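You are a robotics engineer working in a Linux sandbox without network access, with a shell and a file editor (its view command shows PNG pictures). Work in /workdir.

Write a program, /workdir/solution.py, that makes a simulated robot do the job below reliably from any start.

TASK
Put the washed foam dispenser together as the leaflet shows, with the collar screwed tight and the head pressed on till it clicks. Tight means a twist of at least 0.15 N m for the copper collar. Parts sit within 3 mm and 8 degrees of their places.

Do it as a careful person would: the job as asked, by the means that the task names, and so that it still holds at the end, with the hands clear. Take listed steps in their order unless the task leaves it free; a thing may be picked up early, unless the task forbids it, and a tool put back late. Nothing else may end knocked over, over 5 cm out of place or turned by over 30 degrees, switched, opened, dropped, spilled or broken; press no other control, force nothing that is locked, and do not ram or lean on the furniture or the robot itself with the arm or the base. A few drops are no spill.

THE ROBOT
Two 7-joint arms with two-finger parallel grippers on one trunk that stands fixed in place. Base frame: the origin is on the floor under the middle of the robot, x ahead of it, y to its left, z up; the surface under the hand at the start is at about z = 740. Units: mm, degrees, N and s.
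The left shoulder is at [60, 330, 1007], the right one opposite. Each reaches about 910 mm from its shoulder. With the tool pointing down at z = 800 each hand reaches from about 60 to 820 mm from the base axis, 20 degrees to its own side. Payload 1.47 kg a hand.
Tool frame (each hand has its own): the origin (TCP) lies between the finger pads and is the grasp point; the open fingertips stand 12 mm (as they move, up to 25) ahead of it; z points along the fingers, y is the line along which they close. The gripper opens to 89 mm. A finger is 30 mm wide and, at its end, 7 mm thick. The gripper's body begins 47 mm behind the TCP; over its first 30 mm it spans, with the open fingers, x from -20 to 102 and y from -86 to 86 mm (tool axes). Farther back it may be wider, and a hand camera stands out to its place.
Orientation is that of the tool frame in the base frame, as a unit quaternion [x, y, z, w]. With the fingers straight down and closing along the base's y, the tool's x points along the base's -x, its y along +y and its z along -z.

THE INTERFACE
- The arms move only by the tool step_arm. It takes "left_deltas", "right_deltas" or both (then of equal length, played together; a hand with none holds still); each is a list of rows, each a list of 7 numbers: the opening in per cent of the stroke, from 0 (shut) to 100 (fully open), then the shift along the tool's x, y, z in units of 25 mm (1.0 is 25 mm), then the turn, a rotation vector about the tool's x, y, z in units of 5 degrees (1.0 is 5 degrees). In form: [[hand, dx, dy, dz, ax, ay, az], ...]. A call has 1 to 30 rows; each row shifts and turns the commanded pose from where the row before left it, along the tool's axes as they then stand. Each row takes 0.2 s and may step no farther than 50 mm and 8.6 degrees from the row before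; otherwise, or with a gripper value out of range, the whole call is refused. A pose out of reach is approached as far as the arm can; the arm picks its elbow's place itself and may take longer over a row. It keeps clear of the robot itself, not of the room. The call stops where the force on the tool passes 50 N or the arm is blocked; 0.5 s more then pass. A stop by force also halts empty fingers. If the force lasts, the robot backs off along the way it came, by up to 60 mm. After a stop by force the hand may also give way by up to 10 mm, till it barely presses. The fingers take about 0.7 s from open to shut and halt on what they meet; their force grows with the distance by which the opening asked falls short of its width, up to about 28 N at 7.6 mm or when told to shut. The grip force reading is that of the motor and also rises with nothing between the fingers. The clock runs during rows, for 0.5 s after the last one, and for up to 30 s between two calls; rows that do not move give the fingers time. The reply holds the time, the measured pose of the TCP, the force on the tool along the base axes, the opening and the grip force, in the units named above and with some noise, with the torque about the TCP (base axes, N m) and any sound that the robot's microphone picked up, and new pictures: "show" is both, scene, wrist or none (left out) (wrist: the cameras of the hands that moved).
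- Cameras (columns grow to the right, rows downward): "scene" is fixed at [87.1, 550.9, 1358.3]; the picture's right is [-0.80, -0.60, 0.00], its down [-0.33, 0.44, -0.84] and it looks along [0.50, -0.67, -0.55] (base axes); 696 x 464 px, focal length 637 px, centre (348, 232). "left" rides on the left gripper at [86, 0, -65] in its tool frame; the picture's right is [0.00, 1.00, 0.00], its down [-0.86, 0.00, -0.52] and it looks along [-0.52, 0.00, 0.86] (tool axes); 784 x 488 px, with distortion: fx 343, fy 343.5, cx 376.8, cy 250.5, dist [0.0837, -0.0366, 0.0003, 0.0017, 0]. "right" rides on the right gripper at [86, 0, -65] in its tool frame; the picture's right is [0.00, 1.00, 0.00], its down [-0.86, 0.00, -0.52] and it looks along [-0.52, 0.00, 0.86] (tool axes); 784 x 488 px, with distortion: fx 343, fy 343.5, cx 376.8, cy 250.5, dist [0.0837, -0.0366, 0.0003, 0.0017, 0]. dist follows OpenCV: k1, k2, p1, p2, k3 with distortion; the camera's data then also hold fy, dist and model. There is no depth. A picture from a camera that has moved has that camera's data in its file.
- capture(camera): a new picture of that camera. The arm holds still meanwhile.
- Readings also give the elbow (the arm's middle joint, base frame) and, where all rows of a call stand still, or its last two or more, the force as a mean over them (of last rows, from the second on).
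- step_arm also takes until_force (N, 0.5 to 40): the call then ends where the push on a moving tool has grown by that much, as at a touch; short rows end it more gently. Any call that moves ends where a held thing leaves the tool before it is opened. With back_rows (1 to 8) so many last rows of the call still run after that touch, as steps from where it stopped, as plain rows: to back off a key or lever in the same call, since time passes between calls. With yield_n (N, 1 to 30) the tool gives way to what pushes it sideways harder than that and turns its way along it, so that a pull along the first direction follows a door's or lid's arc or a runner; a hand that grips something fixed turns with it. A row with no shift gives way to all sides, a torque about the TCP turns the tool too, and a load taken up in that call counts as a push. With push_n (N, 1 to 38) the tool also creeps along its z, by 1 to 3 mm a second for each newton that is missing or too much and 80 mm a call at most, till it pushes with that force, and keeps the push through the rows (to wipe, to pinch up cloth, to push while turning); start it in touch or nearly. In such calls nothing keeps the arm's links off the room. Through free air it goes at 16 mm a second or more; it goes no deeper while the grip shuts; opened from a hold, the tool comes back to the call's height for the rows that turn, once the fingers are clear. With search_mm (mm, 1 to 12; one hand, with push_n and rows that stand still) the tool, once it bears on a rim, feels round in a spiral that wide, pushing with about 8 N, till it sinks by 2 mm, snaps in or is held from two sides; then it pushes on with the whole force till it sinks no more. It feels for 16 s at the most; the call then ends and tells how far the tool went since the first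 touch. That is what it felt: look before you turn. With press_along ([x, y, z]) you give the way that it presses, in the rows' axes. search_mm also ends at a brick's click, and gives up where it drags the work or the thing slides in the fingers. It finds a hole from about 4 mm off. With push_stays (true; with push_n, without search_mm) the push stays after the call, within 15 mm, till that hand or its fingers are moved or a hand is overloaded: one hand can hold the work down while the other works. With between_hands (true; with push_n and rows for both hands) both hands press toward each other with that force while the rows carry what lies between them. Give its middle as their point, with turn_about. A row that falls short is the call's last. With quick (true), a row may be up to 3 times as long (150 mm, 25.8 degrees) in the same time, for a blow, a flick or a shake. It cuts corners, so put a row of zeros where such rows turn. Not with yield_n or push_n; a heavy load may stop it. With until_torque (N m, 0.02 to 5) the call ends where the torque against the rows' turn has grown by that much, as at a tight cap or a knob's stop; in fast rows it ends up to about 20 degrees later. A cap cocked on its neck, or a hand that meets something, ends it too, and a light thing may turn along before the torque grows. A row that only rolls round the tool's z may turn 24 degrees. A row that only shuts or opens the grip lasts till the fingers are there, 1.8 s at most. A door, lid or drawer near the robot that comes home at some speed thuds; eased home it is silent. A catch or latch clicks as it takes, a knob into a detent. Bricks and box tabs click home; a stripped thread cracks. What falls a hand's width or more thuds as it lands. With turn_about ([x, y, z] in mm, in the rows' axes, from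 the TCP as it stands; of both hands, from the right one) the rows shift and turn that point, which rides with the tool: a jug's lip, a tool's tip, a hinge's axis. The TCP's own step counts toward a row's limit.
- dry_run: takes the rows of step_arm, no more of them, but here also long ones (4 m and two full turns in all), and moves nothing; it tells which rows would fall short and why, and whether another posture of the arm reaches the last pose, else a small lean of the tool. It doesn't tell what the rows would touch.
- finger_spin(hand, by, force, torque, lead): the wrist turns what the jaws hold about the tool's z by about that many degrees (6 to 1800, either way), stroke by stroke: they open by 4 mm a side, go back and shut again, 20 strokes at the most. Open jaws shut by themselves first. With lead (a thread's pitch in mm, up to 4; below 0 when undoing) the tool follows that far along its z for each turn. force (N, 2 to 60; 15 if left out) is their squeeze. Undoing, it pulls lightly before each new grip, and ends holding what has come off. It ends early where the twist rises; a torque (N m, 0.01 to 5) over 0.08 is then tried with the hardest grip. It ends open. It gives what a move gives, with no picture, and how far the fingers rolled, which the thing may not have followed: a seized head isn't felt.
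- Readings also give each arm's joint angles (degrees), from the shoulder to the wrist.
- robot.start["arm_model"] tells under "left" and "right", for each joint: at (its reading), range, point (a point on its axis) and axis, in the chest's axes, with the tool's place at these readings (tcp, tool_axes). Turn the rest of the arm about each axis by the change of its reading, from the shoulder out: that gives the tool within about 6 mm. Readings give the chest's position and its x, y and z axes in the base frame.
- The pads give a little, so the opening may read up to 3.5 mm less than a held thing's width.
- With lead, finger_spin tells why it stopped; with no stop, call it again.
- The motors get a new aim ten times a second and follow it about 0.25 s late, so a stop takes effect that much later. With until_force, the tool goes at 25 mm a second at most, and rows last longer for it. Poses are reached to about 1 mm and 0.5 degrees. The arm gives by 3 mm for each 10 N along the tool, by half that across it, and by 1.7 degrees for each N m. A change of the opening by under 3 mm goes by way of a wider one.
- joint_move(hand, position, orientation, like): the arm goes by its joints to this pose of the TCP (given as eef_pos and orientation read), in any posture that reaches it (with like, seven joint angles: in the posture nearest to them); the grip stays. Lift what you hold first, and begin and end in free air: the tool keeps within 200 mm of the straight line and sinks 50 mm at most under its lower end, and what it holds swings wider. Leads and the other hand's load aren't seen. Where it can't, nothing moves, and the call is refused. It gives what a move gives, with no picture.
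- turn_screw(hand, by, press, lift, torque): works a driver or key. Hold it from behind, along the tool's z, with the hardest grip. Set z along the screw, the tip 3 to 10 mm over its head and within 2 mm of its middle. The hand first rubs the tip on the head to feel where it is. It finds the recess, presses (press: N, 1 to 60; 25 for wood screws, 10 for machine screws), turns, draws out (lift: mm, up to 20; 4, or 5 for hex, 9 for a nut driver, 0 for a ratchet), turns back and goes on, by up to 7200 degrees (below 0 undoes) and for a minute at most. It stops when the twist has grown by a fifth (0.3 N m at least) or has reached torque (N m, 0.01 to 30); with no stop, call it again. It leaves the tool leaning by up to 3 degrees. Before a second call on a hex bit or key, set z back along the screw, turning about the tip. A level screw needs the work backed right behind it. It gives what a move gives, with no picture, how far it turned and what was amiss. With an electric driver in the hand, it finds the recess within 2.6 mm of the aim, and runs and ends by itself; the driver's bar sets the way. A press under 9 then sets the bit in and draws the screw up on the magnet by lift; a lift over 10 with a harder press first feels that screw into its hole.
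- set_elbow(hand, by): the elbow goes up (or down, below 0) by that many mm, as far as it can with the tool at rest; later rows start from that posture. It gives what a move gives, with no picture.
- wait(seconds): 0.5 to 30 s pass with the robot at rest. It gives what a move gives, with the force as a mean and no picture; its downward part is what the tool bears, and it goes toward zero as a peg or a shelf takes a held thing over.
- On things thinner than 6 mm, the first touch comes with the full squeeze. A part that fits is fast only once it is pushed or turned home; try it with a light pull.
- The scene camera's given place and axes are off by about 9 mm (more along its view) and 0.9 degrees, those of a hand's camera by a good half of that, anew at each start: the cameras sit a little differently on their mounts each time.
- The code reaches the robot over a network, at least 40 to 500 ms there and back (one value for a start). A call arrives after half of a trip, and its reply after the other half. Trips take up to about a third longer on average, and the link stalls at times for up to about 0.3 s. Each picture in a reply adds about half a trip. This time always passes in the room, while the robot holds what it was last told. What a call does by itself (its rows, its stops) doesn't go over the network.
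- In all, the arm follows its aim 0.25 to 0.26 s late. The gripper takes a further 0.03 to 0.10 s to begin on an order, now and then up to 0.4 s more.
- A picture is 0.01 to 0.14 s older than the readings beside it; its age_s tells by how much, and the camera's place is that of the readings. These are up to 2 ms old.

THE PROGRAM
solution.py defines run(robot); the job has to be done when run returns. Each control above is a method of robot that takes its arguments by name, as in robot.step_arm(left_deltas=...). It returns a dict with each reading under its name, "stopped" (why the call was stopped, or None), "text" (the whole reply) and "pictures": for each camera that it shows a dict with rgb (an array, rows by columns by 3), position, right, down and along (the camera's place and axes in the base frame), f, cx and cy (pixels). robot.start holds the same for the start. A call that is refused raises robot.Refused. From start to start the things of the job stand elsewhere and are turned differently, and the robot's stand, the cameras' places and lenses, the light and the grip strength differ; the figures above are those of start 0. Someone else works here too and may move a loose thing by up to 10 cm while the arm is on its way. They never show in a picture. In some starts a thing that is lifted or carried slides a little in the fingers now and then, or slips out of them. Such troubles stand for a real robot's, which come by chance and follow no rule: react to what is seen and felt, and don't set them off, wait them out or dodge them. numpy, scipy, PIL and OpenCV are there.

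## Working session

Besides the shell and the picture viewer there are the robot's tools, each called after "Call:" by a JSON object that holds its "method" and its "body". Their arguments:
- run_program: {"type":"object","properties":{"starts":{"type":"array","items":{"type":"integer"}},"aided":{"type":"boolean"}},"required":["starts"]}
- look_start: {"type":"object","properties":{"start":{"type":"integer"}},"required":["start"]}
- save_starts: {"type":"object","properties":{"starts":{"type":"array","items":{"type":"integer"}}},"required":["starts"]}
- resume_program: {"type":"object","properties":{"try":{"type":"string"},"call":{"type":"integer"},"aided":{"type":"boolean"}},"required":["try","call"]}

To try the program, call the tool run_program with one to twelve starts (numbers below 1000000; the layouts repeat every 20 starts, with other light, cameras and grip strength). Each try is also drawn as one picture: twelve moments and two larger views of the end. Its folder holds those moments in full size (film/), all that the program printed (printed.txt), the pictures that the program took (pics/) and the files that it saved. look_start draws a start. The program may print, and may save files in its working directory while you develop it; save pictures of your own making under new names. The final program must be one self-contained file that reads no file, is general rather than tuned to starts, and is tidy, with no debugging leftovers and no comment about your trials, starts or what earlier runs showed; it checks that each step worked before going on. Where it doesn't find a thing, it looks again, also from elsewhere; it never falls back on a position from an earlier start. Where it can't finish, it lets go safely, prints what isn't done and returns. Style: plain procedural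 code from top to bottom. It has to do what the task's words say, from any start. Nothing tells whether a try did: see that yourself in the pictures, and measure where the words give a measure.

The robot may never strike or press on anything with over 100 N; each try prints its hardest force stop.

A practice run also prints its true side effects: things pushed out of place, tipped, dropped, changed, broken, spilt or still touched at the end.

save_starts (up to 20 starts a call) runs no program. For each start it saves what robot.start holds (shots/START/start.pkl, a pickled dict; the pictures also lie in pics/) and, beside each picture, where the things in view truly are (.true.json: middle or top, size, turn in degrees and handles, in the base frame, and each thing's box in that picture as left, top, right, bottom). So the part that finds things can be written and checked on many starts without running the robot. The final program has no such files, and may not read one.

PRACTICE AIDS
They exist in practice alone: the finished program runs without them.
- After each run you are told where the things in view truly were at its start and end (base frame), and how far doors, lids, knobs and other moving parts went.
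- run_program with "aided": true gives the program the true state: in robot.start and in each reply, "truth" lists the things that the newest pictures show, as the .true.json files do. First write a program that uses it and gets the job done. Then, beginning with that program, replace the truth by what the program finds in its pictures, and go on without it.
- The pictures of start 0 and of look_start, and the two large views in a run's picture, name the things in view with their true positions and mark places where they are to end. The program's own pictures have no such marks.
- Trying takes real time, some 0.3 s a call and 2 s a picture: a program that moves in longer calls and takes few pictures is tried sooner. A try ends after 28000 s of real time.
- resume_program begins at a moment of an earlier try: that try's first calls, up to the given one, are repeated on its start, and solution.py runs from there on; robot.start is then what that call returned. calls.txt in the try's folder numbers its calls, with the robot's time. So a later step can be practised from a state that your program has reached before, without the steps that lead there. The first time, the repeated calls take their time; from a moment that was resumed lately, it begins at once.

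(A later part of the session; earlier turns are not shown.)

```bash
cd /workdir && head -c 29000 src/h_job.py
```

```text
# ------------------------------------------------------------------ knowing where things are

SURE = 0.33  # the least sureness of a match that is acted on


def tilt_of(pose):
    return between(pose[:3, 2], Z)


def upright(name, pose):
    """The pose set plumb where it differs from that by no more than a fit's noise."""
    return about(apply(pose, middle(name)), swing(pose[:3, 2], Z)) @ pose if tilt_of(pose) < 4.5 else pose


def ground(place):
    """The height of the table or the mat under a place."""
    return TABLE + 5 * np.all(abs(apply(inverse(WHERE["mat"]), place)[:2]) < (80, 130))


def locate(names, views):
    """Notes where these things lie in the pictures; returns those that are missing."""
    for name in names:
        WHERE.pop(name, None)
    for name in [name for name in RESTS if name in names]:
        pose, sure = find(name, views)
        if sure > SURE:
            WHERE[name] = upright(name, pose)
    return [name for name in names if name not in WHERE]


def search(robot, names):
    """Looks for missing things from one set of places after another."""
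    for aside in (130, -70, 60):
        names = names and locate(names, survey(robot, aside))
    if names:
        raise RuntimeError("can't find the " + " and the ".join(names))


def find_bottle(robot, done, views):
    """Finds the bottle anew, and with it the parts that are in it."""
    before, inside = WHERE["bottle"], {name: WHERE.pop(name) for name in done}
    search(robot, locate(["bottle"], views))
    WHERE["bottle"][2, 3] = ground(WHERE["bottle"][:3, 3])
    for name, pose in inside.items():
        WHERE[name] = shift((WHERE["bottle"] - before)[:3, 3]) @ pose


def level_cameras():
    """Slides the cameras along the tools till the things that stand are as high as table and mat put them."""
    feet = [WHERE[name][:3, 3] for name in ("bottle", *SEATS) if tilt_of(WHERE[name]) < 1]
    error = np.median([foot[2] - ground(foot) for foot in feet])
    for hand in HANDS:
        MOUNT[hand] = shift(error * np.array([0, -0.52, 0.86])) @ MOUNT[hand]
    for name in SEATS:
        WHERE[name] = shift(-Z * error) @ WHERE[name]
    WHERE["bottle"][2, 3] = ground(WHERE["bottle"][:3, 3])


def first_look(robot):
    views = list(LAST_VIEW.values()) + survey(robot)
    find_leaflet(calibrate(views), views)
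    search(robot, locate(list(RESTS), views))
    level_cameras()
    flipped = apply(inverse(WHERE["mat"]), WHERE["rod"][:3, 3])[1] < 0
    WHERE["stands"] = WHERE["mat"] @ turn(Z * 180 * flipped)


def slid(name, views, slack=3):
    """A resting thing's pose, fitted along the table only, and how sure that is."""
    pose, edges = fit(name, WHERE[name], views, (slack, slack, 0, 0, 0, 0), np.eye(4))
    return pose, edges.mean() * colour_match(name, pose, views)


def still_there(name, views):
    """A thing's pose in these pictures, or None if it isn't where it was."""
    pose, sure = slid(name, views)
    return pose if sure > 0.25 and length((pose - WHERE[name])[:3, 3]) < 5 else None


# ------------------------------------------------------------------ choosing a grasp

AWKWARD = 25  # the cost from which a part is rather put down and gripped anew
SEATED = 3  # how near its seat a part has to be
HOVER = 22  # how high a part is brought in over the bottle


def seat(name, height=None):
    """The pose of a part on the bottle's axis: where it belongs, or with its foot at a height over the bottle's."""
    return shift(WHERE["bottle"][:3, 3] + Z * (SEATS[name][0] if height is None else height))


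def level(pose):
    """How high a pose is over the bottle's foot."""
    return pose[2, 3] - WHERE["bottle"][2, 3]


def grasps(name):
    """Ways to hold a part: a cost, the tool's pose in the part's frame and the width gripped."""
    for (reach, width, end), lean in itertools.product(GRIPS[name], (0, 20, -20, 35, -35, 45, -45, 55, -55, 90, -90)):
        way, tip = np.sign(lean), fingertip(width)
        if abs(lean) == 90:
            exits = [(-15 * way, tip - depth, short(depth, 6, 3)) for depth in (9, 6, 3.5, 2, 0.5)]
        else:
            exits = [(x * way, tip, (x / 8) ** 2) for x in ((0, -6, 5, 8, 10.5) if lean else (0,))]
        for x, z, cost in exits:
            yield cost + (lean / 45) ** 2, shift(Z * reach) @ turn(X * end) @ turn(Y * lean) @ shift([-x, 0, -z]), width


def pick_options(name, grasp, width):
    """The turns of a grasp about the part's axis that come from above and in which only the pads meet the part."""
    uphill = bearing(WHERE[name][2, :2])
    for spin in range(0, 360, 15):
        turned = turn(Z * (uphill + spin)) @ grasp
        pose = WHERE[name] @ turned
        if pose[2, 2] < -0.5 and abs(pose[2, 1]) < 0.25:
            if name != "head" or hand_gaps(shift(Z * 2000) @ turned, width, balls(skin(name) + Z * 2000))[0] > -0.5:
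                yield 3 * (1 + pose[2, 2]) + (pose[2, 1] / 0.2) ** 2 + (name == "head") * (turned[0, 1] / 0.6) ** 2, pose


def release_height(name, grasp, width, obstacles):
    """How far over its seat a part has to be let go for the fingers to stay clear, or None."""
    for height in range(SEATS[name][2] + 1):
        ends, rest = hand_gaps(shift(Z * height) @ seat(name) @ grasp, width, obstacles)
        if ends > 1.2 and rest > 4:
            return height
    return None


def free_spots(name):
    """Clear places on the table that both hands reach, the best first."""
    spots = grid(range(300, 561, 20), range(-160, 241, 20), [TABLE])
    room = cdist(spots[:, :2], things(name, "mat")[:, :2]).min(1)
    edge = (abs(apply(inverse(WHERE["mat"]), spots)[:, :2]) - (80, 130)).max(1)
    spots[:, 2] = 5 * (edge < 0)
    nearest = min(WHERE["mat"][0, 3] - 60, WHERE["bottle"][0, 3])
    cost = short(room, 75, 15) + short(abs(edge), 40, 8) + short(spots[:, 0], nearest, 5) + length(spots - (400, 60, 0)) / 100
    return spots[np.argsort(cost)]


def plan_end(name, hand, grasp, width, spot, obstacles):
    """The best (cost, tool pose, joints) for letting go: over the seat, or at a spot of the table if one is given."""
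    if spot is None:
        height = release_height(name, grasp, width, obstacles)
        ends = [] if height is None else [(height / 25, seat(name, SEATS[name][0] + height + 5))]
        rise = max(45, SEATS[name][1] + HOVER - SEATS[name][0] - (height or 0))
    else:
        rests = [resting(name, tilt, -bearing(grasp[:3, 2]), 0) for tilt in {tilt for tilt, _ in RESTS[name] if tilt < 100}]
        ends = [(tilt_of(rest) / 15 + (rest[2, 3] - TABLE) / 10, shift(spot) @ rest) for rest in rests]
        rise = 45
    options = [(cost, about(apply(end, middle(name)), turn(Z * spin)) @ end @ grasp)
               for cost, end in ends if (end @ grasp)[2, 2] < 0.2 for spin in range(0, 360, 15)]
    return easiest(hand, options, width + 8, obstacles, Z * rise)


def plan(name, spot=None):
    """The best way to take a part to its seat, or to a spot of the table if one is given."""
    best = {"cost": np.inf}
    obstacles = {hand: np.r_[things(name), arm_parked(OTHER[hand])] for hand in HANDS}
    for (cost, grasp, width), hand in itertools.product(sorted(grasps(name), key=lambda option: option[0]), HANDS):
        if cost >= best["cost"]:
            break
        options = list(pick_options(name, grasp, width))
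        for gape in (width + 18, width + 7):
            effort, pick, joints = easiest(hand, options, gape, obstacles[hand], Z * 60)
            if effort < np.inf:
                break
            cost += 1
        if cost + effort < best["cost"]:
            grasp = inverse(WHERE[name]) @ pick
            cost += effort + plan_end(name, hand, grasp, width, spot, obstacles[hand])[0]
            if cost < best["cost"]:
                best = {"cost": cost, "hand": hand, "grasp": grasp, "width": width, "gape": gape, "joints": joints}
    return best


# ------------------------------------------------------------------ carrying a part to its seat


def holding(hand, width):
    """Whether the fingers stand as wide as the part; a part that has left them is forgotten."""
    if abs(opening(hand) - width) > 3.6:
        HELD.pop(hand, None)
    return hand in HELD


def held_pose(hand):
    return AIM[hand] @ HELD[hand][1]


def pick_up(robot, name, way):
    """Grips and lifts a part; tells whether the hand has it."""
    hand = way["hand"]
    travel(robot, OTHER[hand], parked(OTHER[hand]))
    travel(robot, hand, shift(Z * 55) @ WHERE[name] @ way["grasp"], way["joints"])
    pose = still_there(name, [look(robot, hand)])
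    if pose is None:
        return False
    WHERE[name] = (WHERE[name] + pose) / 2
    set_jaws(robot, hand, way["gape"])
    if not glide(robot, hand, WHERE[name] @ way["grasp"], until_force=3):
        lift(robot, hand, 0.7)
    if reached(hand, WHERE[name] @ way["grasp"]):
        set_jaws(robot, hand, 0)
        HELD[hand] = (name, inverse(way["grasp"]))
    if holding(hand, way["width"]):
        del WHERE[name]
    else:
        set_jaws(robot, hand, way["gape"])
    in_bottle = length((pose - WHERE["bottle"])[:2, 3]) < 25
    lift(robot, hand, max(60, in_bottle * (SEATS[name][1] + HOVER - level(pose))), stride=12)
    return holding(hand, way["width"])


def let_go(robot, hand):
    """Opens the fingers a little and draws the hand up."""
    name, width = HELD[hand][0], opening(hand)
    WHERE[name] = held_pose(hand)
    del HELD[hand]
    set_jaws(robot, hand, width + 10)
    lift(robot, hand, 45, stride=12)
    set_jaws(robot, hand, max(58, width + 10))


def put_down(robot, hand, width):
    """Sets the held part on a clear spot of the table."""
    name, within = HELD[hand]
    travel(robot, OTHER[hand], parked(OTHER[hand]))
    for spot in free_spots(name)[:40]:
        _, goal, joints = plan_end(name, hand, inverse(within), width, spot, np.r_[things(), arm_now(OTHER[hand])])
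        if goal is not None:
            travel(robot, hand, shift(Z * 45) @ goal, joints)
            if holding(hand, width):
                glide(robot, hand, shift(-Z * 2) @ goal, stride=2, until_force=2)
                let_go(robot, hand)
            return
    raise RuntimeError(f"there is no place to put the {name} down")


def follow_bottle(views, done):
    """Fits the bottle with the parts that are in it; tells whether it still is about where it was.

    Each picture's camera is then shifted till the bottle's top lies in it just as known, so that errors cancel.
    """
    pose, sure = slid("bottle", views)
    if sure < 0.25:
        return False
    step = shift((pose - WHERE["bottle"])[:3, 3])
    WHERE.update({name: step @ WHERE[name] for name in ("bottle", *done)})
    top = {name: WHERE[name] for name in ("bottle", *done) if name not in ("rod", "spring")}
    for view in views:
        move, _ = fit_together(top, [view], (1, 1, 0.3, 0, 0, 0), camera(view), floor=TABLE + 90)
        view["given"] = move @ view["given"]
    return True


def mouth(name, views):
    """The middle of the opening that a part goes into or over."""
    host = {"barrel": "bottle", "collar": "bottle", "screen": "piston", "head": "piston"}.get(name, "barrel")
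    move, _ = fit_together({host: WHERE[host]}, views, (0.6, 0.6, 0, 0, 0, 0), np.eye(4), floor=TABLE + (90 if host == "bottle" else 120))
    return apply(move @ WHERE[host], 2 * middle(host))[:2]


def fit_held(hand, views):
    """Measures how the part sits in the fingers; it counts as having slid only where that fits clearly better."""
    name = HELD[hand][0]
    spin = 5 * (name == "head")
    pose, edges = fit(name, held_pose(hand), views, (1.5, 1, 1.5, 0.2, 0.5, spin), AIM[hand])
    for drop in (0, 7):
        moved, better = fit(name, shift(-Z * drop) @ held_pose(hand), views, (4, 1, 4, 0.5, 6, spin), AIM[hand])
        if better.mean() > edges.mean() + 0.04:
            pose, edges = moved, better
    HELD[hand] = (name, inverse(AIM[hand]) @ pose)


def plumb(hand, foot):
    """The tool's pose that holds the part upright with its foot at this place."""
    part = held_pose(hand)
    return shift(foot) @ swing(part[:3, 2], Z) @ shift(-part[:3, 3]) @ AIM[hand]


def carry(robot, hand, width, done):
    """Takes the held part over the bottle and the other camera beside it; returns their pictures, or None."""
    name, within = HELD[hand]
    for _ in range(3):
        travel(robot, OTHER[hand], parked(OTHER[hand]))
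        cost, end, joints = plan_end(name, hand, inverse(within), width, None, np.r_[things(), arm_now(OTHER[hand])])
        if cost > AWKWARD:
            return None
        travel(robot, hand, shift(Z * (SEATS[name][1] + HOVER - level(end @ within))) @ end, joints)
        if not holding(hand, width):
            return None
        axis = apply(seat(name, SEATS[name][1]), grid([0], [0], (3, 12, 22, 30)))
        views = [look(robot, hand)]
        way_down = [arm_at(hand, pose, 58, posture(hand, pose, joints)[0])
                    for pose in np.linspace(shift(Z * 25) @ AIM[hand], shift(-Z * 10) @ end, 5)]
        views.append(look_at(robot, OTHER[hand], axis, name, views, 35, 230 if name == "barrel" else 190, way_down))
        if follow_bottle(views, done):
            return views if holding(hand, width) else None
        travel(robot, OTHER[hand], parked(OTHER[hand]))
        find_bottle(robot, done, survey(robot))
    return None


def lower(robot, hand, width):
    """Lowers the held part into its seat, feeling round for the opening where it bears on a rim."""
    name, within = HELD[hand]
    height = release_height(name, inverse(within), width, things())
    depth = SEATS[name][0] + (SEATS[name][2] if height is None else height)
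    for step in range(6):
        if step % 2:
            play(robot, hand, [row(hand)] * 5, AIM[hand], push_n=3, search_mm=4, press_along=(-AIM[hand][2, :3]).tolist())
            AIM[hand] = tool(hand)
        else:
            lift(robot, hand, depth - level(held_pose(hand)), stride=2.5, until_force=2.5)
        if not holding(hand, width) or level(held_pose(hand)) < depth + 2.5:
            return hand in HELD
    return False


def insert(robot, hand, width, done, views):
    """Lines the held part up under both cameras and lowers it; tells whether it went in."""
    name = HELD[hand][0]
    above = seat(name, SEATS[name][1] + HOVER / 2)[2, 3]
    for attempt in range(4):
        fit_held(hand, views)
        askew = tilt_of(held_pose(hand)) > 3 + 2 * attempt
        glide(robot, hand, plumb(hand, [*mouth(name, views), above]), until_force=3)
        if not askew and lower(robot, hand, width):
            return True
        lift(robot, hand, above - held_pose(hand)[2, 3] if hand in HELD else 60, stride=8)
        views = [look(robot, side) for side in HANDS]
        if not holding(hand, width) or not follow_bottle(views, done):
            break
    lift(robot, hand, HOVER)
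    return False


def side_views(robot, name):
    """A picture by each hand of the place where a part goes."""
    views, axis = [], apply(seat(name, SEATS[name][1]), grid([0], [0], (3, 20)))
    for hand in HANDS:
        views.append(look_at(robot, hand, axis, name, views, 30, 220))
    return views


def coil_seen(robot):
    """Looks down into the barrel for the spring's warm tone around the blue rod."""
    hand = min(HANDS, key=lambda side: length(shoulder(side) - WHERE["barrel"][:3, 3]))
    travel(robot, OTHER[hand], parked(OTHER[hand]))
    view = look_at(robot, hand, apply(WHERE["barrel"], ring(5, 125, 12)), "spring", elevation=74, distance=170)
    barrel, _ = fit("barrel", WHERE["barrel"], [view], (1, 1, 0, 0, 0, 0))
    facing = shift(barrel[:3, 3]) @ turn(Z * bearing((camera(view) - barrel)[:3, 3]))
    coil = apply(facing, grid([5.5], (-2.5, 0, 2.5), range(92, 101, 2)))
    warmth = sample(tones(view), project(view, coil))[:, 1:3].sum(1).mean()
    return warmth > 0.2


def on_bottle(robot, name, done, views):
    """Looks for a part on the bottle and notes its pose; returns how far it is over its seat, or None."""
    heading = turn(Z * bearing(WHERE.pop(name, np.eye(4))[:3, 0]))
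    if not follow_bottle(views, done):
        return None
    heights = range({"spring": 15, "collar": -10, "head": -10}.get(name, 0), 56, 5)
    matches = []
    for height in heights:
        pose, edges = fit(name, shift(Z * height) @ seat(name) @ heading, views, (1, 1, 2, 1, 1, 10 * (name == "head")))
        matches.append((pose, edges * colour_match(name, pose, views)))
    pose, edges = max(matches, key=lambda match: np.sum(match[1] - SURE))
    if edges.mean() > SURE + 0.1 * (name == "spring"):
        height = level(pose) - SEATS[name][0]
    elif name == "spring" and coil_seen(robot):
        height = 0
    else:
        return None
    WHERE[name] = seat(name) @ heading if abs(height) < SEATED else pose
    return height


def inspect(robot, name, done, views):
    """A part's height over its seat, or None if it is on the table.

    Where these pictures don't show it on the bottle, the bottle and all loose parts are found anew.
    """
    height = on_bottle(robot, name, done, views) if views else None
    if height is not None:
        return height
    views = survey(robot)
    find_bottle(robot, done, views)
    missing = locate([part for part in SEATS if part not in done], views)
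    if name in missing:
        height = on_bottle(robot, name, done, side_views(robot, name))
    search(robot, [part for part in missing if part not in WHERE])
    return height


def bring(robot, name, done):
    """Gets a part into its seat, starting over wherever it is moved, dropped or caught."""
    for _ in range(8):
        way, after = plan(name), []
        direct = way["cost"] < AWKWARD
        if not direct:
            way = plan(name, free_spots(name)[0])
        if way["cost"] == np.inf:
            raise RuntimeError(f"there is no way to grip the {name}")
        hand, width = way["hand"], way["width"]
        if pick_up(robot, name, way):
            views = direct and carry(robot, hand, width, done)
            if views and insert(robot, hand, width, done, views):
                let_go(robot, hand)
                after = [look(robot, side) for side in HANDS]
            elif holding(hand, width):
                put_down(robot, hand, width)
        height = inspect(robot, name, done, after)
        if height is not None and height < SEATED:
            return
    raise RuntimeError(f"the {name} won't go in")
```

```bash
cd /workdir && cat src/i_run.py && cat dev/debug.py && cat dev/mock.py
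```

```text
# ------------------------------------------------------------------ screwing and pressing

PITCH = 3
COLLAR_HOME = 111  # the height of the collar's foot over the bottle's, screwed down
COLLAR_GAPE = 56
STROKE = 96  # the turn that keeps the fingers well clear of the hand that holds the bottle


def collar_grip(yaw, height=0):
    reach, width, _ = GRIPS["collar"][0]
    return pointing(seat("collar", COLLAR_HOME + reach + fingertip(width) + height)[:3, 3], yaw)


def hold_approach(side):
    """From where, against its place on the bottle, the holding hand comes in."""
    return apply(turn(Z * side), [50, 0, 25])


def plan_screwing():
    """Which hand holds the bottle and how, and about which yaw the other one turns the collar."""
    best, centre = {"cost": np.inf}, WHERE["bottle"][:3, 3]
    room, around = things(), things("bottle", *list(SEATS)[:-1])
    for hand, side in itertools.product(HANDS, range(0, 360, 12)):
        grips = [collar_grip(side + 180 + part * STROKE) for part in (0, 0.5, -0.5)]
        joints, cost = posture(hand, grips[0])
        cost += short(-abs(joints[6]) - STROKE / 2, -150, 4) + posture(hand, shift(Z * 75) @ grips[0], joints)[1] / 3
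        cost += cost < best["cost"] and max(crowding(hand, grip, COLLAR_GAPE, joints, around) for grip in grips)
        if cost < best["cost"]:
            holds = [(0, pointing(seat("collar", height)[:3, 3], side, -pitch) @ shift(-Z * 13))
                     for pitch, height in ((60, 76), (66, 86), (72, 92))]
            swept = [arm_at(hand, grip, COLLAR_GAPE, joints) for grip in grips]
            effort, hold, hold_joints = easiest(OTHER[hand], holds, WIDE, np.vstack([room, *swept]), hold_approach(side))
            if cost + effort < best["cost"]:
                best = {"cost": cost + effort, "hand": hand, "side": side, "joints": joints, "hold": hold, "hold_joints": hold_joints}
    if best["cost"] == np.inf:
        raise RuntimeError("there is no room to hold the bottle and turn the collar")
    return best


def twist(robot, hand, angle, stride, torque):
    """Turns the tool clockwise along the thread; tells whether the twist rose by that torque on the way."""
    count = int(np.ceil(abs(angle) / stride))
    step = shift(Z * PITCH * angle / count / 360) @ turn(Z * angle / count)
    play(robot, hand, [row(hand, step)] * count, AIM[hand] @ np.linalg.matrix_power(step, count), until_torque=torque)
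    return "torque" in (READ["stopped"] or "")


def release_bottle(robot, way):
    holder = OTHER[way["hand"]]
    set_jaws(robot, holder, WIDE)
    travel(robot, way["hand"], parked(way["hand"]))
    glide(robot, holder, shift(hold_approach(way["side"])) @ way["hold"], stride=12)
    travel(robot, holder, parked(holder))


def hold_bottle(robot, done):
    """Grips the bottle from the side so that it can't turn along; returns the plan for both hands."""
    for _ in range(4):
        way = plan_screwing()
        holder = OTHER[way["hand"]]
        travel(robot, way["hand"], parked(way["hand"]))
        travel(robot, holder, shift(hold_approach(way["side"])) @ way["hold"], way["hold_joints"])
        set_jaws(robot, holder, WIDE)
        if still_there("bottle", [look(robot, holder)]) is not None and glide(robot, holder, way["hold"], until_force=4):
            set_jaws(robot, holder, 66)
            set_jaws(robot, holder, 0)
            if abs(opening(holder) - 59) < 3.5:
                return way
        release_bottle(robot, way)
        find_bottle(robot, done, survey(robot))
    raise RuntimeError("can't get hold of the bottle")


def stroke(robot, way, angle):
    """Turns the collar once, with a light grip; tells whether it met resistance."""
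    hand = way["hand"]
    glide(robot, hand, collar_grip(way["side"] + 180 + angle / 2), until_force=6)
    set_jaws(robot, hand, GRIPS["collar"][0][1] - 2.5)
    resisted = twist(robot, hand, angle, 8, 0.1)
    set_jaws(robot, hand, COLLAR_GAPE)
    return resisted


def tighten(robot, way):
    """Turns the collar slowly with a firm grip; tells whether it twice stood a twist well over 0.15 N m."""
    hand = way["hand"]
    for torque in (0.24, 0.19):
        glide(robot, hand, collar_grip(way["side"] + 180 + STROKE / 4), until_force=6)
        set_jaws(robot, hand, 0)
        tight = all(twist(robot, hand, 24, 0.8, torque) for _ in range(2))
        set_jaws(robot, hand, COLLAR_GAPE)
        if tight:
            return True
    return False


def screw_collar(robot, done):
    """Screws the collar down tight. One that jams on the way is undone and run on anew."""
    jammed = False
    for _ in range(3):
        way = hold_bottle(robot, done + ["collar"])
        hand, tight = way["hand"], False
        set_jaws(robot, hand, COLLAR_GAPE)
        travel(robot, hand, collar_grip(way["side"] + 180, 75), way["joints"])
        if lift(robot, hand, -75, until_force=4):
            for _ in range(6 * jammed):
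                stroke(robot, way, -STROKE)
            tight = any(stroke(robot, way, STROKE) and tighten(robot, way) for _ in range(18))
        glide(robot, hand, collar_grip(way["side"] + 180, 75), stride=12)
        release_bottle(robot, way)
        height = inspect(robot, "collar", done, side_views(robot, "collar"))
        if height is None:
            bring(robot, "collar", done)
        elif tight and level(WHERE["collar"]) < COLLAR_HOME + SEATED:
            WHERE["collar"] = seat("collar", COLLAR_HOME)
            return
        jammed = tight and height is not None
    raise RuntimeError("the collar won't screw down tight")


def press_head(robot):
    """Presses on the head with shut fingers, harder each time; tells whether it clicked."""
    top, ways = apply(WHERE["head"], 2 * middle("head")) + Z * fingertip(0), []
    for hand in HANDS:
        options = [(0, pointing(top + Z * 8, yaw)) for yaw in range(0, 360, 15)]
        ways.append((*easiest(hand, options, 0, things(), Z * 50), hand))
    _, pose, joints, hand = min(ways, key=lambda way: way[0])
    if pose is None:
        raise RuntimeError("there is no room to press the head")
    travel(robot, OTHER[hand], parked(OTHER[hand]))
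    travel(robot, hand, shift(Z * 40) @ pose, joints)
    set_jaws(robot, hand, 0)
    glide(robot, hand, pose)
    for force in (12, 20, 28, 38):
        glide(robot, hand, shift(-Z * 40) @ pose, stride=1.5, until_force=force)
        clicked = "click" in READ["text"]
        if clicked:
            break
    glide(robot, hand, shift(Z * 40) @ pose, stride=5)
    return clicked


def run(robot):
    READ.update(robot.start)
    for hand in HANDS:
        AIM[hand], JAWS[hand], MOUNT[hand] = tool(hand), WIDE, np.eye(4)
        LAST_VIEW[hand] = make_view(hand, robot.start["pictures"][hand])
    first_look(robot)
    done = []
    for name in SEATS:
        bring(robot, name, done)
        if name == "collar":
            screw_collar(robot, done)
        done.append(name)
    press_head(robot)
    on_bottle(robot, "head", done[:-1], side_views(robot, "head"))
    for hand in HANDS:
        travel(robot, hand, parked(hand))




# ================= dev only
import time, pickle, traceback, sys
np.set_printoptions(suppress=True, legacy='1.25', precision=1, linewidth=200)
_N = {'stoneware dispenser':'bottle','pump barrel':'barrel','valve rod':'rod','pump spring':'spring','pump piston':'piston','foam screen':'screen','copper collar':'collar','foamer head':'head','small silicone mat':'mat','foam dispenser leaflet':'leaflet'}
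_T, _LOG, _C = {}, [], [0]
class _Spy:
    def __init__(s, robot): s.r = robot; s.start = robot.start; s.Refused = robot.Refused
    def __getattr__(s, k):
        def call(**kw):
            r = getattr(s.r, k)(**kw); _C[0] += 1
            h = kw.get('hand') or kw.get('camera') or ('left' if 'left_deltas' in kw else 'right')
            ch = ''
            for t in r.get('truth') or []:
                n = _N.get(t['name'], t['name']); v = (*[int(c) for c in t['centre']], t['tilt'], int(t['yaw']) if n in ('collar', 'bottle', 'head') or t['tilt'] > 45 else '')
                if _T.get(n) != v: ch += ' %s%s' % (n, str(v).replace(' ', '').replace(",''", ''))
                _T[n] = v
            f = sys._getframe(1); st = []
            while f and len(st) < 3: st.append(f.f_code.co_name); f = f.f_back
            if k == 'capture':
                _LOG.append((_C[0], h, dict(READ={a: b for a, b in READ.items() if a not in ('pictures', 'truth')}, WHERE=dict(WHERE), HELD=dict(HELD), MOUNT=dict(MOUNT), AIM=dict(AIM), JAWS=dict(JAWS), T=dict(_T), pos=r['pictures'][h]['position'])))
                print('  #%d pic %s' % (_C[0], h[0]), ch)
            else:
                ex = [l.replace('the force on the tool changed by as much as was asked', 'FORCE').split('; the commanded')[0][:170] for l in r['text'].split('\n') if l and not l.startswith(('left_', 'right_', 'time_s', 'chest', 'left joints', 'right joints'))]
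                print('  #%d t%.0f %s %s' % (_C[0], r['time_s'], '<'.join(x for x in st if x not in ('play', 'g')), h[0]), np.array(r[h+'_eef_pos']), 'F', np.array(r[h+'_ft_force']), 'T', r['left_torque'][2], r['right_torque'][2], 'w', r[h+'_gripper_width'], *ex, '|' + ch if ch else '', flush=True)
            return r
        return call
def _fmt(v):
    if isinstance(v, np.ndarray) and v.shape == (4, 4): return '<%s z%s>' % (v[:3, 3], (v[:3, 2]*57.3))
    if isinstance(v, dict): return '' if 'rgb' in v else '{' + ' '.join('%s:%s' % (a, _fmt(b)) for a, b in v.items() if 'joints' not in a) + '}'
    if isinstance(v, (tuple, list)): return '(' + ' '.join(_fmt(x) for x in v).strip() + ')'
    if isinstance(v, (float, np.floating)): return '%.2f' % v
    return '' if isinstance(v, _Spy) else str(v)
def _wrap(name, after=None):
    f = globals()[name]
    def g(*a, **k):
        r = f(*a, **k); print(name.upper(), _fmt([x for x in a if not isinstance(x, (dict, list))]), '->', _fmt(r), after(*a) if after else '', flush=True); return r
    globals()[name] = g
for _n in ('find', 'plan', 'slid', 'pick_up', 'insert', 'plan_screwing', 'on_bottle', 'mouth', 'torque'): _wrap(_n)
_wrap('fit_held', lambda h, *a: _fmt(HELD[h][1]) + ' at ' + _fmt(held_pose(h)))
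_run = run
def run(robot):
    out = sys.stdout; sys.stdout = open('debug.txt', 'w')
    try: _run(_Spy(robot))
    except Exception: print(traceback.format_exc())
    _LOG.append((-1, 'left', dict(READ={a: b for a, b in READ.items() if a not in ('pictures', 'truth')}, WHERE=dict(WHERE), HELD=dict(HELD), MOUNT=dict(MOUNT), AIM=dict(AIM), JAWS=dict(JAWS), T=dict(_T))))
    sys.stdout.close(); sys.stdout = out
    pickle.dump(_LOG, open('log.pkl', 'wb'))
    print(open('debug.txt').read().strip().split('\n')[-1][:200]); print('END', READ['time_s'], 'cpu', round(time.process_time()))
# kinematic mock of the robot: runs the whole job with perfect vision, to test planning and routing
exec(open('/workdir/dev/lib.py').read())
import traceback
PIC=json.load(open('/workdir/start0/pics/000_left.json')); PIC['rgb']=np.zeros((488,784,3),np.uint8)
class Mock:
    class Refused(Exception): pass
    def __init__(s,start):
        s.q={h:np.array(start[h+'_joint angles']) for h in HANDS}; s.T={h:skeleton(h,s.q[h])[0] for h in HANDS}; s.w={h:88.7 for h in HANDS}; s.n=0; s.turn=0; s.warn=[]; s.width=0
    def rep(s,**k):
        r=dict(stopped=None,text='click',time_s=0)
        for h in HANDS: r.update({h+'_eef_pos':s.T[h][:3,3],h+'_orientation':Rotation.from_matrix(s.T[h][:3,:3]).as_quat(),h+'_gripper_width':s.w[h],h+'_joint angles':s.q[h],h+'_torque':[0,0,.3*(s.turn>1080 and s.w[h]<50)],h+'_ft_force':[0,0,0],h+'_mean force':[0,0,0]})
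        r.update(k); return r
    def wait(s,seconds): return s.rep()
    def capture(s,camera):
        C=s.T[camera]@NOM; return dict(pictures={camera:dict(PIC,position=C[:3,3],right=C[:3,0],down=C[:3,1],along=C[:3,2])})
    def joint_move(s,hand,position,orientation,like):
        s.n+=1; s.q[hand]=np.array(like); T=shift(position); T[:3,:3]=Rotation.from_quat(orientation).as_matrix(); s.T[hand]=T; return s.rep()
    def step_arm(s,left_deltas=None,right_deltas=None,**k):
        h='left' if left_deltas else 'right'; rows=left_deltas or right_deltas; assert len(rows)<=30
        for r in rows:
            r=np.array(r); s.T[h]=s.T[h]@shift(r[1:4]*25)@turn(r[4:]*5)
            q,c=posture(h,s.T[h],s.q[h])
            if c==np.inf or abs(q-s.q[h]).max()>35: s.warn.append('reach%s%s:'%(s.q[h].astype(int),q.astype(int) if c<np.inf else '')+sys._getframe(3).f_code.co_name+'/'+sys._getframe(4).f_code.co_name)
            if c<np.inf: s.q[h]=q
            w=r[0]*.887
            if w==0 and s.w[h]!=0 and s.width is not None: w=s.w[h] if getattr(s,'shut'+h,0) else s.width if s.width!='screw' else (47.3 if s.T[h][2,2]<-.97 else 60)
            setattr(s,'shut'+h,r[0]==0); s.w[h]=w
            if 'until_torque' in k:
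                s.turn+=r[6]*5
                if s.turn>1080: return s.rep(stopped='torque')
        o=arm_at(OTHER[h],s.T[OTHER[h]],s.w[OTHER[h]],s.q[OTHER[h]]); g=min(*hand_gaps(s.T[h],s.w[h],o) if s.T[h][2,3]>840 else (40,),ball_gap(skeleton(h,s.q[h])[1],o))
        if g<6: s.warn.append('near%d:'%g+sys._getframe(3).f_code.co_name+'/'+sys._getframe(4).f_code.co_name)
        return s.rep()
def layout(k):
    for d in SURV:
        if int(d.split('start')[1])%20==k%20: return pickle.load(open('/workdir/dev/cache/F_'+os.path.basename(d)+'.pkl','rb'))
    T={}
    for f in glob.glob('/workdir/shots/%d/**/*.true.json'%(k%20),recursive=True):
        j=json.load(open(f))
        for t in (j if isinstance(j,list) else j['things']): T[NAMES.get(t['name'])]=t
    W={n:true_pose(n,dict(T[n],tilt=T[n]['tilt']*(n=='barrel'))) for n in RESTS}
    W['stands']=W['mat']; L=T.get('leaflet')
    if L: W['leaflet']=shift([*L['centre'][:2],740])@turn(Z*(L['yaw']+90))@shift(-X*94)@turn(Y*29)
    return W
slid=lambda n,v,slack=3:(WHERE[n],.6)
anchored=lambda v,d:v
mouth=lambda n,v:WHERE['bottle'][:2,3]
fit_held=lambda *a:.6
find_bottle=lambda *a:None
locate=lambda n,v:[]
def fit(name,pose,*a,**k): return seat(name,COLLAR_HOME if name=='collar' and R.turn else None),np.full(50,.6)
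def likeness(v,n): return np.ones((488,784),np.float32)
def first_look(r): survey(r); WHERE.update(W0)
_pick=pick_up
def pick_up(r,n,w):
    r.width=w['width']; OUT.append('%s%.0f%s%d'%(n[:2],w['cost'],w['hand'][0],round(np.degrees(np.arctan2(w['grasp'][2,0],-w['grasp'][2,2]))))); x=_pick(r,n,w); r.width=0; return x
_ps=plan_screwing
def plan_screwing(*a):
    w=_ps(*a); R.width='screw'; OUT.append('[%s %.1f]'%(w['hand'][0],w['cost'])); return w
_print=print
print=lambda *a,**k:None
_route=route
def route(*a):
    try: return _route(*a)
    except RuntimeError:
        pickle.dump((a,dict(READ=dict(READ),WHERE=dict(WHERE),HELD=dict(HELD),MOUNT=dict(MOUNT),AIM=dict(AIM),JAWS=dict(JAWS))),open('/tmp/route%d.pkl'%k,'wb')); raise
for k in map(int,sys.argv[1:]):
    W0=layout(k); WHERE.clear(); HELD.clear(); OUT=[]; t=time.time()
    if k>=20:
        g=np.random.default_rng(k)
        for n in ('bottle','spring','piston','screen','collar','head'):
            WHERE.update(W0)
            for _ in range(50):
                p=shift(np.r_[unit(g.normal(size=2))*g.uniform(40,100),0])@W0[n]
                if k>=40 and n!='bottle': p=shift(p[:3,3]*(1,1,0))@resting(n,*RESTS[n][g.integers(len(RESTS[n]))],g.uniform(0,360))
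                e=(abs(apply(inverse(W0['mat']),p[:3,3])[:2])-(80,130)).max(); p=shift(Z*(740+5*(e<0)-lowest(n,p)))@p
                if abs(e)>32 and cdist(apply(p,skin(n)[::5])[:,:2],things(n,'mat')[:,:2]).min()>12 and p[0,3]>250: W0[n]=p; break
        WHERE.clear()
    R=Mock(pickle.load(open('/workdir/shots/%d/start.pkl'%(k%20),'rb'))); R.start=R.rep(pictures={h:R.capture(h)['pictures'][h] for h in HANDS})
    try: run(R)
    except Exception as e: OUT.append('FAIL %r %s'%(e,[(f.name,f.lineno) for f in traceback.extract_tb(e.__traceback__)][2:]))
    _print(k,*OUT,'jm',R.n,'t',round(time.time()-t),*sorted(set(R.warn)),flush=True)
```

```bash
cd /workdir && cat dev/lib.py dev/teval.py dev/sub.py dev/tfind.py dev/lg.sh; ls runs | tail -40; du -sh runs
```

```text
import glob,json,pickle,os,sys,time
for _f in sorted(glob.glob('/workdir/src/*.py')): exec(compile(open(_f).read(),_f,'exec'))
MOUNT.update({h:np.eye(4) for h in HANDS})
np.set_printoptions(suppress=True,precision=2,linewidth=200)
NOM=np.eye(4); NOM[:3,:3]=np.array([[0,1,0],[-.8551,0,-.5185],[-.5185,0,.8551]]).T; NOM[:3,3]=[86,0,-65.2]
NAMES={'stoneware dispenser':'bottle','pump barrel':'barrel','valve rod':'rod','pump spring':'spring','pump piston':'piston','foam screen':'screen','copper collar':'collar','foamer head':'head','small silicone mat':'mat','foam dispenser leaflet':'leaflet'}
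def setread(h,T,w):
    READ[h+'_eef_pos']=T[:3,3]; READ[h+'_orientation']=Rotation.from_matrix(T[:3,:3]).as_quat(); READ[h+'_gripper_width']=w
def loadview(f,w=88.7):
    j=json.load(open(f.replace('.png','.json'))); j['rgb']=cv2.imread(f)[...,::-1].copy()
    h='left' if 'left' in f else 'right'
    HELD.clear()
    for k in HANDS: setread(k,shift([0,0,3000]),w)
    v=make_view(h,j); v['hands'][h]=(v['given']@inverse(NOM),w); v['file']=f
    return v
def loadrun(d):
    return [loadview(f) for f in sorted(glob.glob(d+'/pics/*.png')) if 'scene' not in f]
def survey_truth(d):
    T={}
    for r in pickle.load(open(d+'/log.pkl','rb')):
        for t in (r['truth'] if isinstance(r,dict) else r): T[NAMES.get(t['name'],t['name'])]=t
    return T
SURV=sorted(glob.glob('/workdir/runs/01[01]_*'))
def calibrated(d):
    V=loadrun(d); c='/workdir/dev/cache/'+os.path.basename(d)+'.pkl'
    if not os.path.exists(c):
        os.makedirs('/workdir/dev/cache',exist_ok=True)
        for h in HANDS: MOUNT[h]=np.eye(4)
        P=calibrate(V[:10]); pickle.dump((dict(MOUNT),P),open(c,'wb'))
    m,P=pickle.load(open(c,'rb')); MOUNT.update(m)
    return V,P
def six(T): return np.r_[T[:3,3],np.degrees(Rotation.from_matrix(T[:3,:3]).as_rotvec())]
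def H(name): return bounds(name)[:,1,2].max()
def true_pose(name,t):
    c=np.array(t['centre'],float)
    if name=='barrel' and t['tilt']>80: return shift(c)@turn(Z*(t['yaw']-90))@turn(X*90)@shift(-Z*59)
    if name=='mat': return shift([c[0],c[1],740])@turn(Z*(t['yaw']+90))
    if t['tilt']>1: return None
    T=shift([c[0],c[1],t["foot_top_z"][0]])@turn(Z*(t["yaw"]+180))
    return T@shift(-X*11) if name=='head' else T
def crop(v,name,pose,size=160,pad=1.25,draw=True,label=''):
    px=project(v,apply(pose,np.concatenate(PIECES[name]))); c=(px.min(0)+px.max(0))/2; r=max((px.max(0)-px.min(0)).max()/2*pad,14); s=size/2/r
    M=np.array([[s,0,size/2-s*c[0]],[0,s,size/2-s*c[1]]])
    im=cv2.warpAffine(v['rgb'][...,::-1],M,(size,size),flags=cv2.INTER_CUBIC)
    if draw:
        p,n=outline(name,pose,v)
        for q in (project(v,p)-c)*s+size/2:
            x,y=int(round(q[0])),int(round(q[1]))
            if 0<=x<size and 0<=y<size: im[y,x]=(255,0,255) if name in('screen','mat','barrel') else (0,255,0)
    if label: cv2.putText(im,label,(2,11),0,.36,(0,255,255),1)
    return im
def sheet(ims,cols,f='v/a.png'):
    ims=list(ims)
    while len(ims)%cols: ims.append(ims[0]*0)
    cv2.imwrite(f,np.vstack([np.hstack(ims[i:i+cols]) for i in range(0,len(ims),cols)]))

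def truth_all(d):
    """fitted poses started from the truth (cached)"""
    V,P=calibrated(d); c='/workdir/dev/cache/W_'+os.path.basename(d)+'.pkl'
    if not os.path.exists(c):
        T=survey_truth(d if '002_' not in d else '/workdir/runs/011_start20'); WHERE.clear(); W={}
        for n in PIECES:
            t=dict(T[n])
            if t['tilt']<20: t['tilt']=0
            p=true_pose(n,t)
            if p is not None: W[n]=fit(n,p,V,(2,2,3,7,7,5*(n in('head','mat'))))[0] if n in('collar','piston','head') else fit(n,p,V,(1,1,1,1,1,0))[0]
        pickle.dump(W,open(c,'wb'))
    return V,P,pickle.load(open(c,'rb'))

def loadlog(d):
    """views of a try with the program's state at each; restore(v) puts that state back"""
    L=pickle.load(open(d+'/log.pkl','rb')); fs=[f for f in sorted(glob.glob(d+'/pics/*.png')) if 'scene' not in f]; V=[]
    for f in fs:
        v=loadview(f); n=int(os.path.basename(f).split('_')[0]); v['n']=n
        V.append(v)
    rest=[v for v in V if v['n']>0]
    for v,(c,h,s) in zip(rest,L):
        v['state']=s; v['call']=c; restore(v); v['hands']={k:(tool(k),opening(k)) for k in HANDS}; v['held']={n:AIM[k]@w for k,(n,w) in HELD.items()}
    for v in V: v.setdefault('call',0)
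    return V,L
def restore(v):
    s=v.get('state',v)
    for k in ('READ','WHERE','HELD','MOUNT','AIM','JAWS'): globals()[k].clear(); globals()[k].update(s[k])
    if 'hand' in v: LAST_VIEW[v['hand']]=v

def drawhand(v,P,w,im=None):
    im=v['rgb'][...,::-1].copy() if im is None else im
    for b in hand_boxes(w):
        c=grid(*b.T)
        for i in range(8):
            for k in (1,2,4):
                if not i&k:
                    q=project(v,apply(P,np.linspace(c[i],c[i|k],8))); cv2.polylines(im,[np.int32(q*16)],False,(0,255,0),1,cv2.LINE_AA,4)
    return im

def tpose(v,n):
    """upright true pose of a part at a logged view"""
    t=v['state']['T'][n]
    if n=='bottle': return shift([t[0],t[1],740])
    T=shift([t[0],t[1],t[2]-H(n)/2])
    return T@turn(Z*(t[4]+180))@shift(-X*11) if n=='head' else T
# offline: hover measurement, on_bottle and find_bottle against the truth
exec(open('/workdir/dev/lib.py').read())
import re
np.set_printoptions(precision=1)
coil_seen=lambda r:True
mode=sys.argv[1]; ORDER=list(SEATS)
def snap(v,done):
    b=tpose(v,'bottle'); WHERE['bottle']=shift([1,-1,0])@b
    for n in done: WHERE[n]=seat(n,111 if n=='collar' else None)
for d in sys.argv[2:]:
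    V,L=loadlog(d); txt=open(d+'/debug.txt').read(); C={v['call']:v for v in V}; calls=sorted(C); out=[]
    prev=lambda c:calls[calls.index(c)-1]
    if mode=='hover':
        for m in re.finditer(r'#(\d+) pic[^\n]*\nSLID \(bottle[^\n]*\nFIT_HELD',txt):
            vs=[C[prev(int(m[1]))],C[int(m[1])]]; restore(vs[1]); h=list(HELD)[0]; n=HELD[h][0]; done=ORDER[:ORDER.index(n)]; snap(vs[1],done); T=vs[1]['state']['T']
            ok=follow_bottle(vs,done); fit_held(h,vs); mo=mouth(n,vs); host={"barrel": "bottle", "collar": "bottle", "screen": "piston", "head": "piston"}.get(n, "barrel")
            c=apply(held_pose(h),middle(n)); tc=apply(tpose(vs[1],n),middle(n))
            out.append('%s%s[%.1f %.1f %.1f]t%.0f/%d'%(n[:2],'' if ok else '!',*((c[:2]-mo)-(tc[:2]-T[host][:2])),c[2]-tc[2],tilt_of(held_pose(h)),T[n][3]))
    if mode=='on':
        for m in re.finditer(r'#(\d+) pic[^\n]*\nSLID \(bottle[^\n]*\n(?!FIT_HELD)',txt):
            k=re.search(r'ON_BOTTLE \((\w+)|(PLAN|FIND|hold_bottle)',txt[m.end():])
            if not k or not k[1]: continue
            n=k[1]; vs=[C[prev(int(m[1]))],C[int(m[1])]]; restore(vs[1]); done=ORDER[:ORDER.index(n)]; snap(vs[1],done); T=vs[1]['state']['T']
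            su=slid('bottle',vs)[1]; hh=on_bottle(None,n,done,vs); e=0
            if hh is not None and n!='spring': p=shift(Z*hh)@seat(n)@turn(Z*bearing(WHERE[n][:3,0])); p,e=fit(n,p,vs,(1,1,1,1,1,10*(n=='head'))); e=e.mean()*colour_match(n,p,vs)
            out.append('%s %s(%.2f,b%.2f)'%(n[:2],'None' if hh is None else '%.1f'%(hh-(tpose(vs[1],n)[2,3]-seat(n)[2,3])),e,su))
    if mode=='find':
        for m in re.finditer(r'#(\d+) pic[^\n]*\n(FIND \(mat[^\n]*\n)?FIND \(bottle',txt):
            i=calls.index(int(m[1])); vs=[C[c] for c in calls[i-7:i+1]]; restore(vs[-1])
            if m[2]: MOUNT.update(C[calls[i+1]]['state']['MOUNT'])
            p,su=find('bottle',vs); out.append('none' if p is None else '%.0f(%.2f z%.0f)'%(length(p[:2,3]-vs[-1]['state']['T']['bottle'][:2]),su,p[2,3]-740))
    print(d[-2:],*out,flush=True)
def sub(f,a,b):
    f='/workdir/src/'+f if '/' not in f else f
    s=open(f).read(); assert s.count(a)>=1,(f,a); open(f,'w').write(s.replace(a,b))
def redef(f,name,new):
    import re
    f='/workdir/src/'+f if '/' not in f else f
    s=open(f).read(); m=re.search(r'^def '+name+r'\(.*?(?=^\S|\Z)',s,re.S|re.M); assert m,(f,name)
    open(f,'w').write(s[:m.start()]+(new.strip('\n')+'\n\n\n' if new else '')+s[m.end():])
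exec(open('/workdir/dev/lib.py').read())
for d in SURV[int(sys.argv[1])::2]:
    V,P=calibrated(d); T=survey_truth(d); WHERE.clear(); t=time.time()
    find_leaflet(P,V); L=apply(WHERE['leaflet'],PIECES['leaflet'][0])
    s='%s leaf %s w%d |'%(d[-7:],(L.mean(0)-T['leaflet']['centre']).round(),np.ptp(PIECES['leaflet'][0][:,1]))
    for n in RESTS:
        p,sure=find(n,V)
        if p is None: s+=' %s NONE'%n; continue
        WHERE[n]=p
        e=apply(p,middle(n)+X*11*(n=='head'))-T[n]['centre']
        if n=='mat': e[2]=0
        dt=between(p[:3,2],Z)-T[n]['tilt']
        s+=' %s %.2f'%(n[:3],sure)+(' **%s %d**'%(e.round(),dt) if length(e)>3.5 or abs(dt)>4 else '')
    print(s,'t',round(time.time()-t),flush=True)
#!/bin/sh
# lg.sh run from to : compact log lines between two call numbers
awk -v a=$2 -v b=$3 '/^  #/{n=substr($1,2)+0} n>=a && n<=b' runs/$1/debug.txt | sed 's/  */ /g; s/\[ /[/g; s/ \]/]/g' | cut -c1-${4:-230}
002_start0
003_start22
004_start22
005_start22
006_start22
007_start22
008_start22
009_start22
010_start4
010_start5
010_start6
010_start9
011_start15
011_start2
011_start20
011_start21
011_start23
011_start27
011_start28
011_start32
011_start33
011_start36
011_start37
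011_start38
012_start21
012_start22
012_start27
012_start4
013_start10
013_start21
013_start22
013_start27
013_start4
013_start5
013_start6
013_start9
014_start10
623M	runs
```

```bash
cd /workdir && cat dev/exp.py; ls -la runs/014_start10 runs/014_start10/* | head -40; cat runs/014_start10/printed.txt | cut -c1-300 | head -60
```

```text
def _run(robot):
    READ.update(robot.start)
    for hand in HANDS: AIM[hand], JAWS[hand] = tool(hand), WIDE
    h='left'; JAWS[h]=0; base=shift([554.3,314.6,924]-AIM[h][:3,3])@AIM[h]
    for d,p in (((1.5,0),3),((0,2.2),3),((-2.5,-1),8),((0,-1.5),2)):
        glide(robot,h,shift([*d,0])@base)
        glide(robot,h,shift([*d,-20])@base,stride=2.5,until_force=2.5)
        play(robot,h,[row(h)]*5,AIM[h],push_n=p,search_mm=4); print(READ['text'].split('\n')[-3:])
        AIM[h]=tool(h); play(robot,h,[row(h)]*2,AIM[h])
        lift(robot,h,924-AIM[h][2,3],stride=10)
    for d in grid((-1.2,-.6,0,.6,1.2),(-1.2,-.6,0,.6,1.2)):
        glide(robot,h,shift([*d,-1])@base)
        glide(robot,h,shift([*d,-10])@base,stride=2.5,until_force=2.5)
        lift(robot,h,923-AIM[h][2,3])
-rw-r--r-- 1 agent agent    3706 Jan  1  1970 runs/014_start10/calls.txt
-rw-r--r-- 1 agent agent   12435 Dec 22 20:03 runs/014_start10/debug.txt
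-rw-r--r-- 1 agent agent 1351765 Jan  1  1970 runs/014_start10/film.png
-rw-r--r-- 1 agent agent    4876 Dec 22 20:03 runs/014_start10/log.pkl
-rw-r--r-- 1 agent agent     117 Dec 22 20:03 runs/014_start10/printed.txt
-rw-r--r-- 1 agent agent   72888 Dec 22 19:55 runs/014_start10/solution.py

runs/014_start10:
total 1440
drwxr-xr-x  3 agent agent    4096 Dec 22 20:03 .
drwxr-xr-x 39 agent agent    4096 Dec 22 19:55 ..
-rw-r--r--  1 agent agent    3706 Jan  1  1970 calls.txt
-rw-r--r--  1 agent agent   12435 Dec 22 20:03 debug.txt
drwxr-xr-x  2 agent agent    4096 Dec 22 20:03 film
-rw-r--r--  1 agent agent 1351765 Jan  1  1970 film.png
-rw-r--r--  1 agent agent    4876 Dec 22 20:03 log.pkl
-rw-r--r--  1 agent agent     117 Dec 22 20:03 printed.txt
-rw-r--r--  1 agent agent   72888 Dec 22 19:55 solution.py

runs/014_start10/film:
total 2904
drwxr-xr-x 2 agent agent   4096 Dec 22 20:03 .
drwxr-xr-x 3 agent agent   4096 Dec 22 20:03 ..
-rw-r--r-- 1 agent agent 280921 Jan  1  1970 00_0s.png
-rw-r--r-- 1 agent agent 241004 Jan  1  1970 01_20s.png
-rw-r--r-- 1 agent agent 240829 Jan  1  1970 02_54s.png
-rw-r--r-- 1 agent agent 243848 Jan  1  1970 03_74s.png
-rw-r--r-- 1 agent agent 251221 Jan  1  1970 04_92s.png
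-rw-r--r-- 1 agent agent 243809 Jan  1  1970 05_112s.png
-rw-r--r-- 1 agent agent 231786 Jan  1  1970 06_141s.png
-rw-r--r-- 1 agent agent 235191 Jan  1  1970 07_170s.png
-rw-r--r-- 1 agent agent 236336 Jan  1  1970 08_201s.png
-rw-r--r-- 1 agent agent 236066 Jan  1  1970 09_237s.png
-rw-r--r-- 1 agent agent 235581 Jan  1  1970 10_279s.png
-rw-r--r-- 1 agent agent 266609 Jan  1  1970 11_327s.png
  #95 t327 glide<lift l [557.4 314.1 923.6] F [-0.1 -0.3  0. ] T 0.0 0.01 w 8.0 | rod(558,314,876,2)
END 326.9 cpu 1
```

View /workdir/start0/pics/000_scene.png

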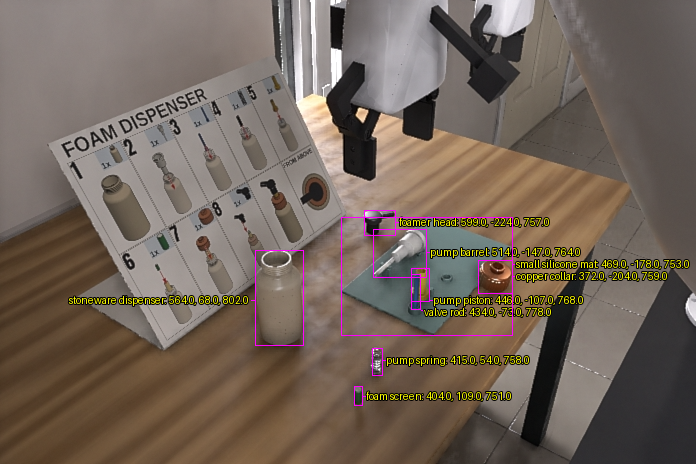

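```bash
cd /workdir && export OMP_NUM_THREADS=1 OPENBLAS_NUM_THREADS=1; (python3 dev/teval.py hover runs/013* > /tmp/hover.txt 2>&1 &) ; time python3 dev/teval.py on runs/013*; sleep 5; cat /tmp/hover.txt
```

```text
10 ba None(0.00,b0.64) ro 0.7(0.64,b0.54) ro 0.5(0.68,b0.51) sp 0.0(0.00,b0.59) pi -0.2(0.52,b0.58) sc -0.7(0.39,b0.58) co 1.1(0.49,b0.53) co 1.3(0.49,b0.57) he 0.4(0.64,b0.70) he -1.1(0.57,b0.66) he -0.9(0.65,b0.75) he -0.1(0.62,b0.72) he -0.5(0.56,b0.66)
21 ba 0.6(0.33,b0.40) ro -0.6(0.77,b0.60) sp 0.0(0.00,b0.57) pi 0.0(0.57,b0.62) sc None(0.00,b0.57) sc None(0.00,b0.59) co -0.8(0.48,b0.64)
22 ba None(0.00,b0.40) ro 0.5(0.64,b0.48) ro 0.3(0.80,b0.54)
27 ba 0.9(0.33,b0.46) ro 0.4(0.72,b0.44) sp 0.0(0.00,b0.47) pi -1.1(0.45,b0.47) sc None(0.00,b0.46)
t4 ba 2.1(0.37,b0.39) ro 0.7(0.79,b0.60) ro 0.1(0.79,b0.59) sp 0.0(0.00,b0.50) pi -0.9(0.59,b0.62) sc -0.0(0.36,b0.62)
t5 ba 2.1(0.42,b0.49) ro 7.5(0.45,b0.51) ro 0.3(0.68,b0.54) sp 0.0(0.00,b0.58) pi 0.2(0.57,b0.56) sc -1.1(0.48,b0.43)
t6
t9 ba None(0.00,b0.24) ro -0.6(0.54,b0.47) sp 0.0(0.00,b0.40) pi -1.6(0.49,b0.41) sc -1.4(0.38,b0.32) co -0.7(0.50,b0.36) co 2.4(0.36,b0.37)
10 ba[0.2 -0.4 -0.4]t0/0 ro[-0.8 0.2 -0.2]t0/0 ro[0.2 -0.8 1.4]t0/1 sp[0.1 0.2 0.0]t0/1 pi[-0.8 0.5 -0.3]t0/0 sc[0.2 -0.1 0.6]t6/2 co[-0.1 -0.4 0.7]t0/0 he[-0.6 0.6 0.0]t0/2 he[0.3 0.3 0.5]t1/1 he[-0.4 0.8 -0.0]t0/1 he[0.7 0.2 0.0]t1/2
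21 ba[-1.3 -1.0 1.2]t0/0 ro[-0.7 -0.0 -0.7]t0/0 sp[1.1 -0.5 0.7]t0/0 pi[0.3 -0.6 0.6]t0/0 sc[0.7 1.1 -0.9]t0/1 sc[1.1 0.2 -0.8]t1/5 co[0.2 -0.3 -0.0]t1/0
22 ba[3.9 3.5 -0.4]t0/1 ro[-0.9 -1.6 -1.0]t0/0
27 ba[-0.4 -3.3 2.2]t2/1 ro[-0.0 -1.4 1.2]t0/1 sp[0.5 1.3 0.8]t5/0 pi[0.1 -0.2 -0.1]t0/0 sc[0.8 -0.7 -0.4]t0/1 co[0.0 0.2 1.4]t1/2
t4 ba[2.0 2.8 1.7]t0/0 ro[0.4 0.8 -0.2]t0/0 sp[0.1 -0.1 0.5]t0/0 pi[0.2 -0.0 -0.3]t3/0 sc[0.7 -0.6 0.0]t0/0
t5 ba[-0.2 0.7 3.5]t0/1 ro[0.7 -0.2 3.0]t0/1 sp[-1.7 -1.0 3.4]t4/0 pi[-1.6 -2.9 2.3]t0/0 pi[-1.0 -0.2 0.6]t0/0 sc[-2.3 0.7 3.2]t5/177
t6 ba[0.4 -0.7 -1.5]t0/1
t9 ba[-2.1 -3.3 1.6]t1/1 ba[-0.1 -0.8 -0.2]t1/1 ro[0.5 -1.1 0.3]t0/0 sp[-0.6 -1.8 -2.8]t2/1 pi[0.3 0.3 -1.2]t5/0 sc[0.3 2.0 -0.2]t4/1 co[-0.4 2.1 -2.2]t0/1
real	1m18.461s
user	1m14.731s
sys	0m2.102s
```

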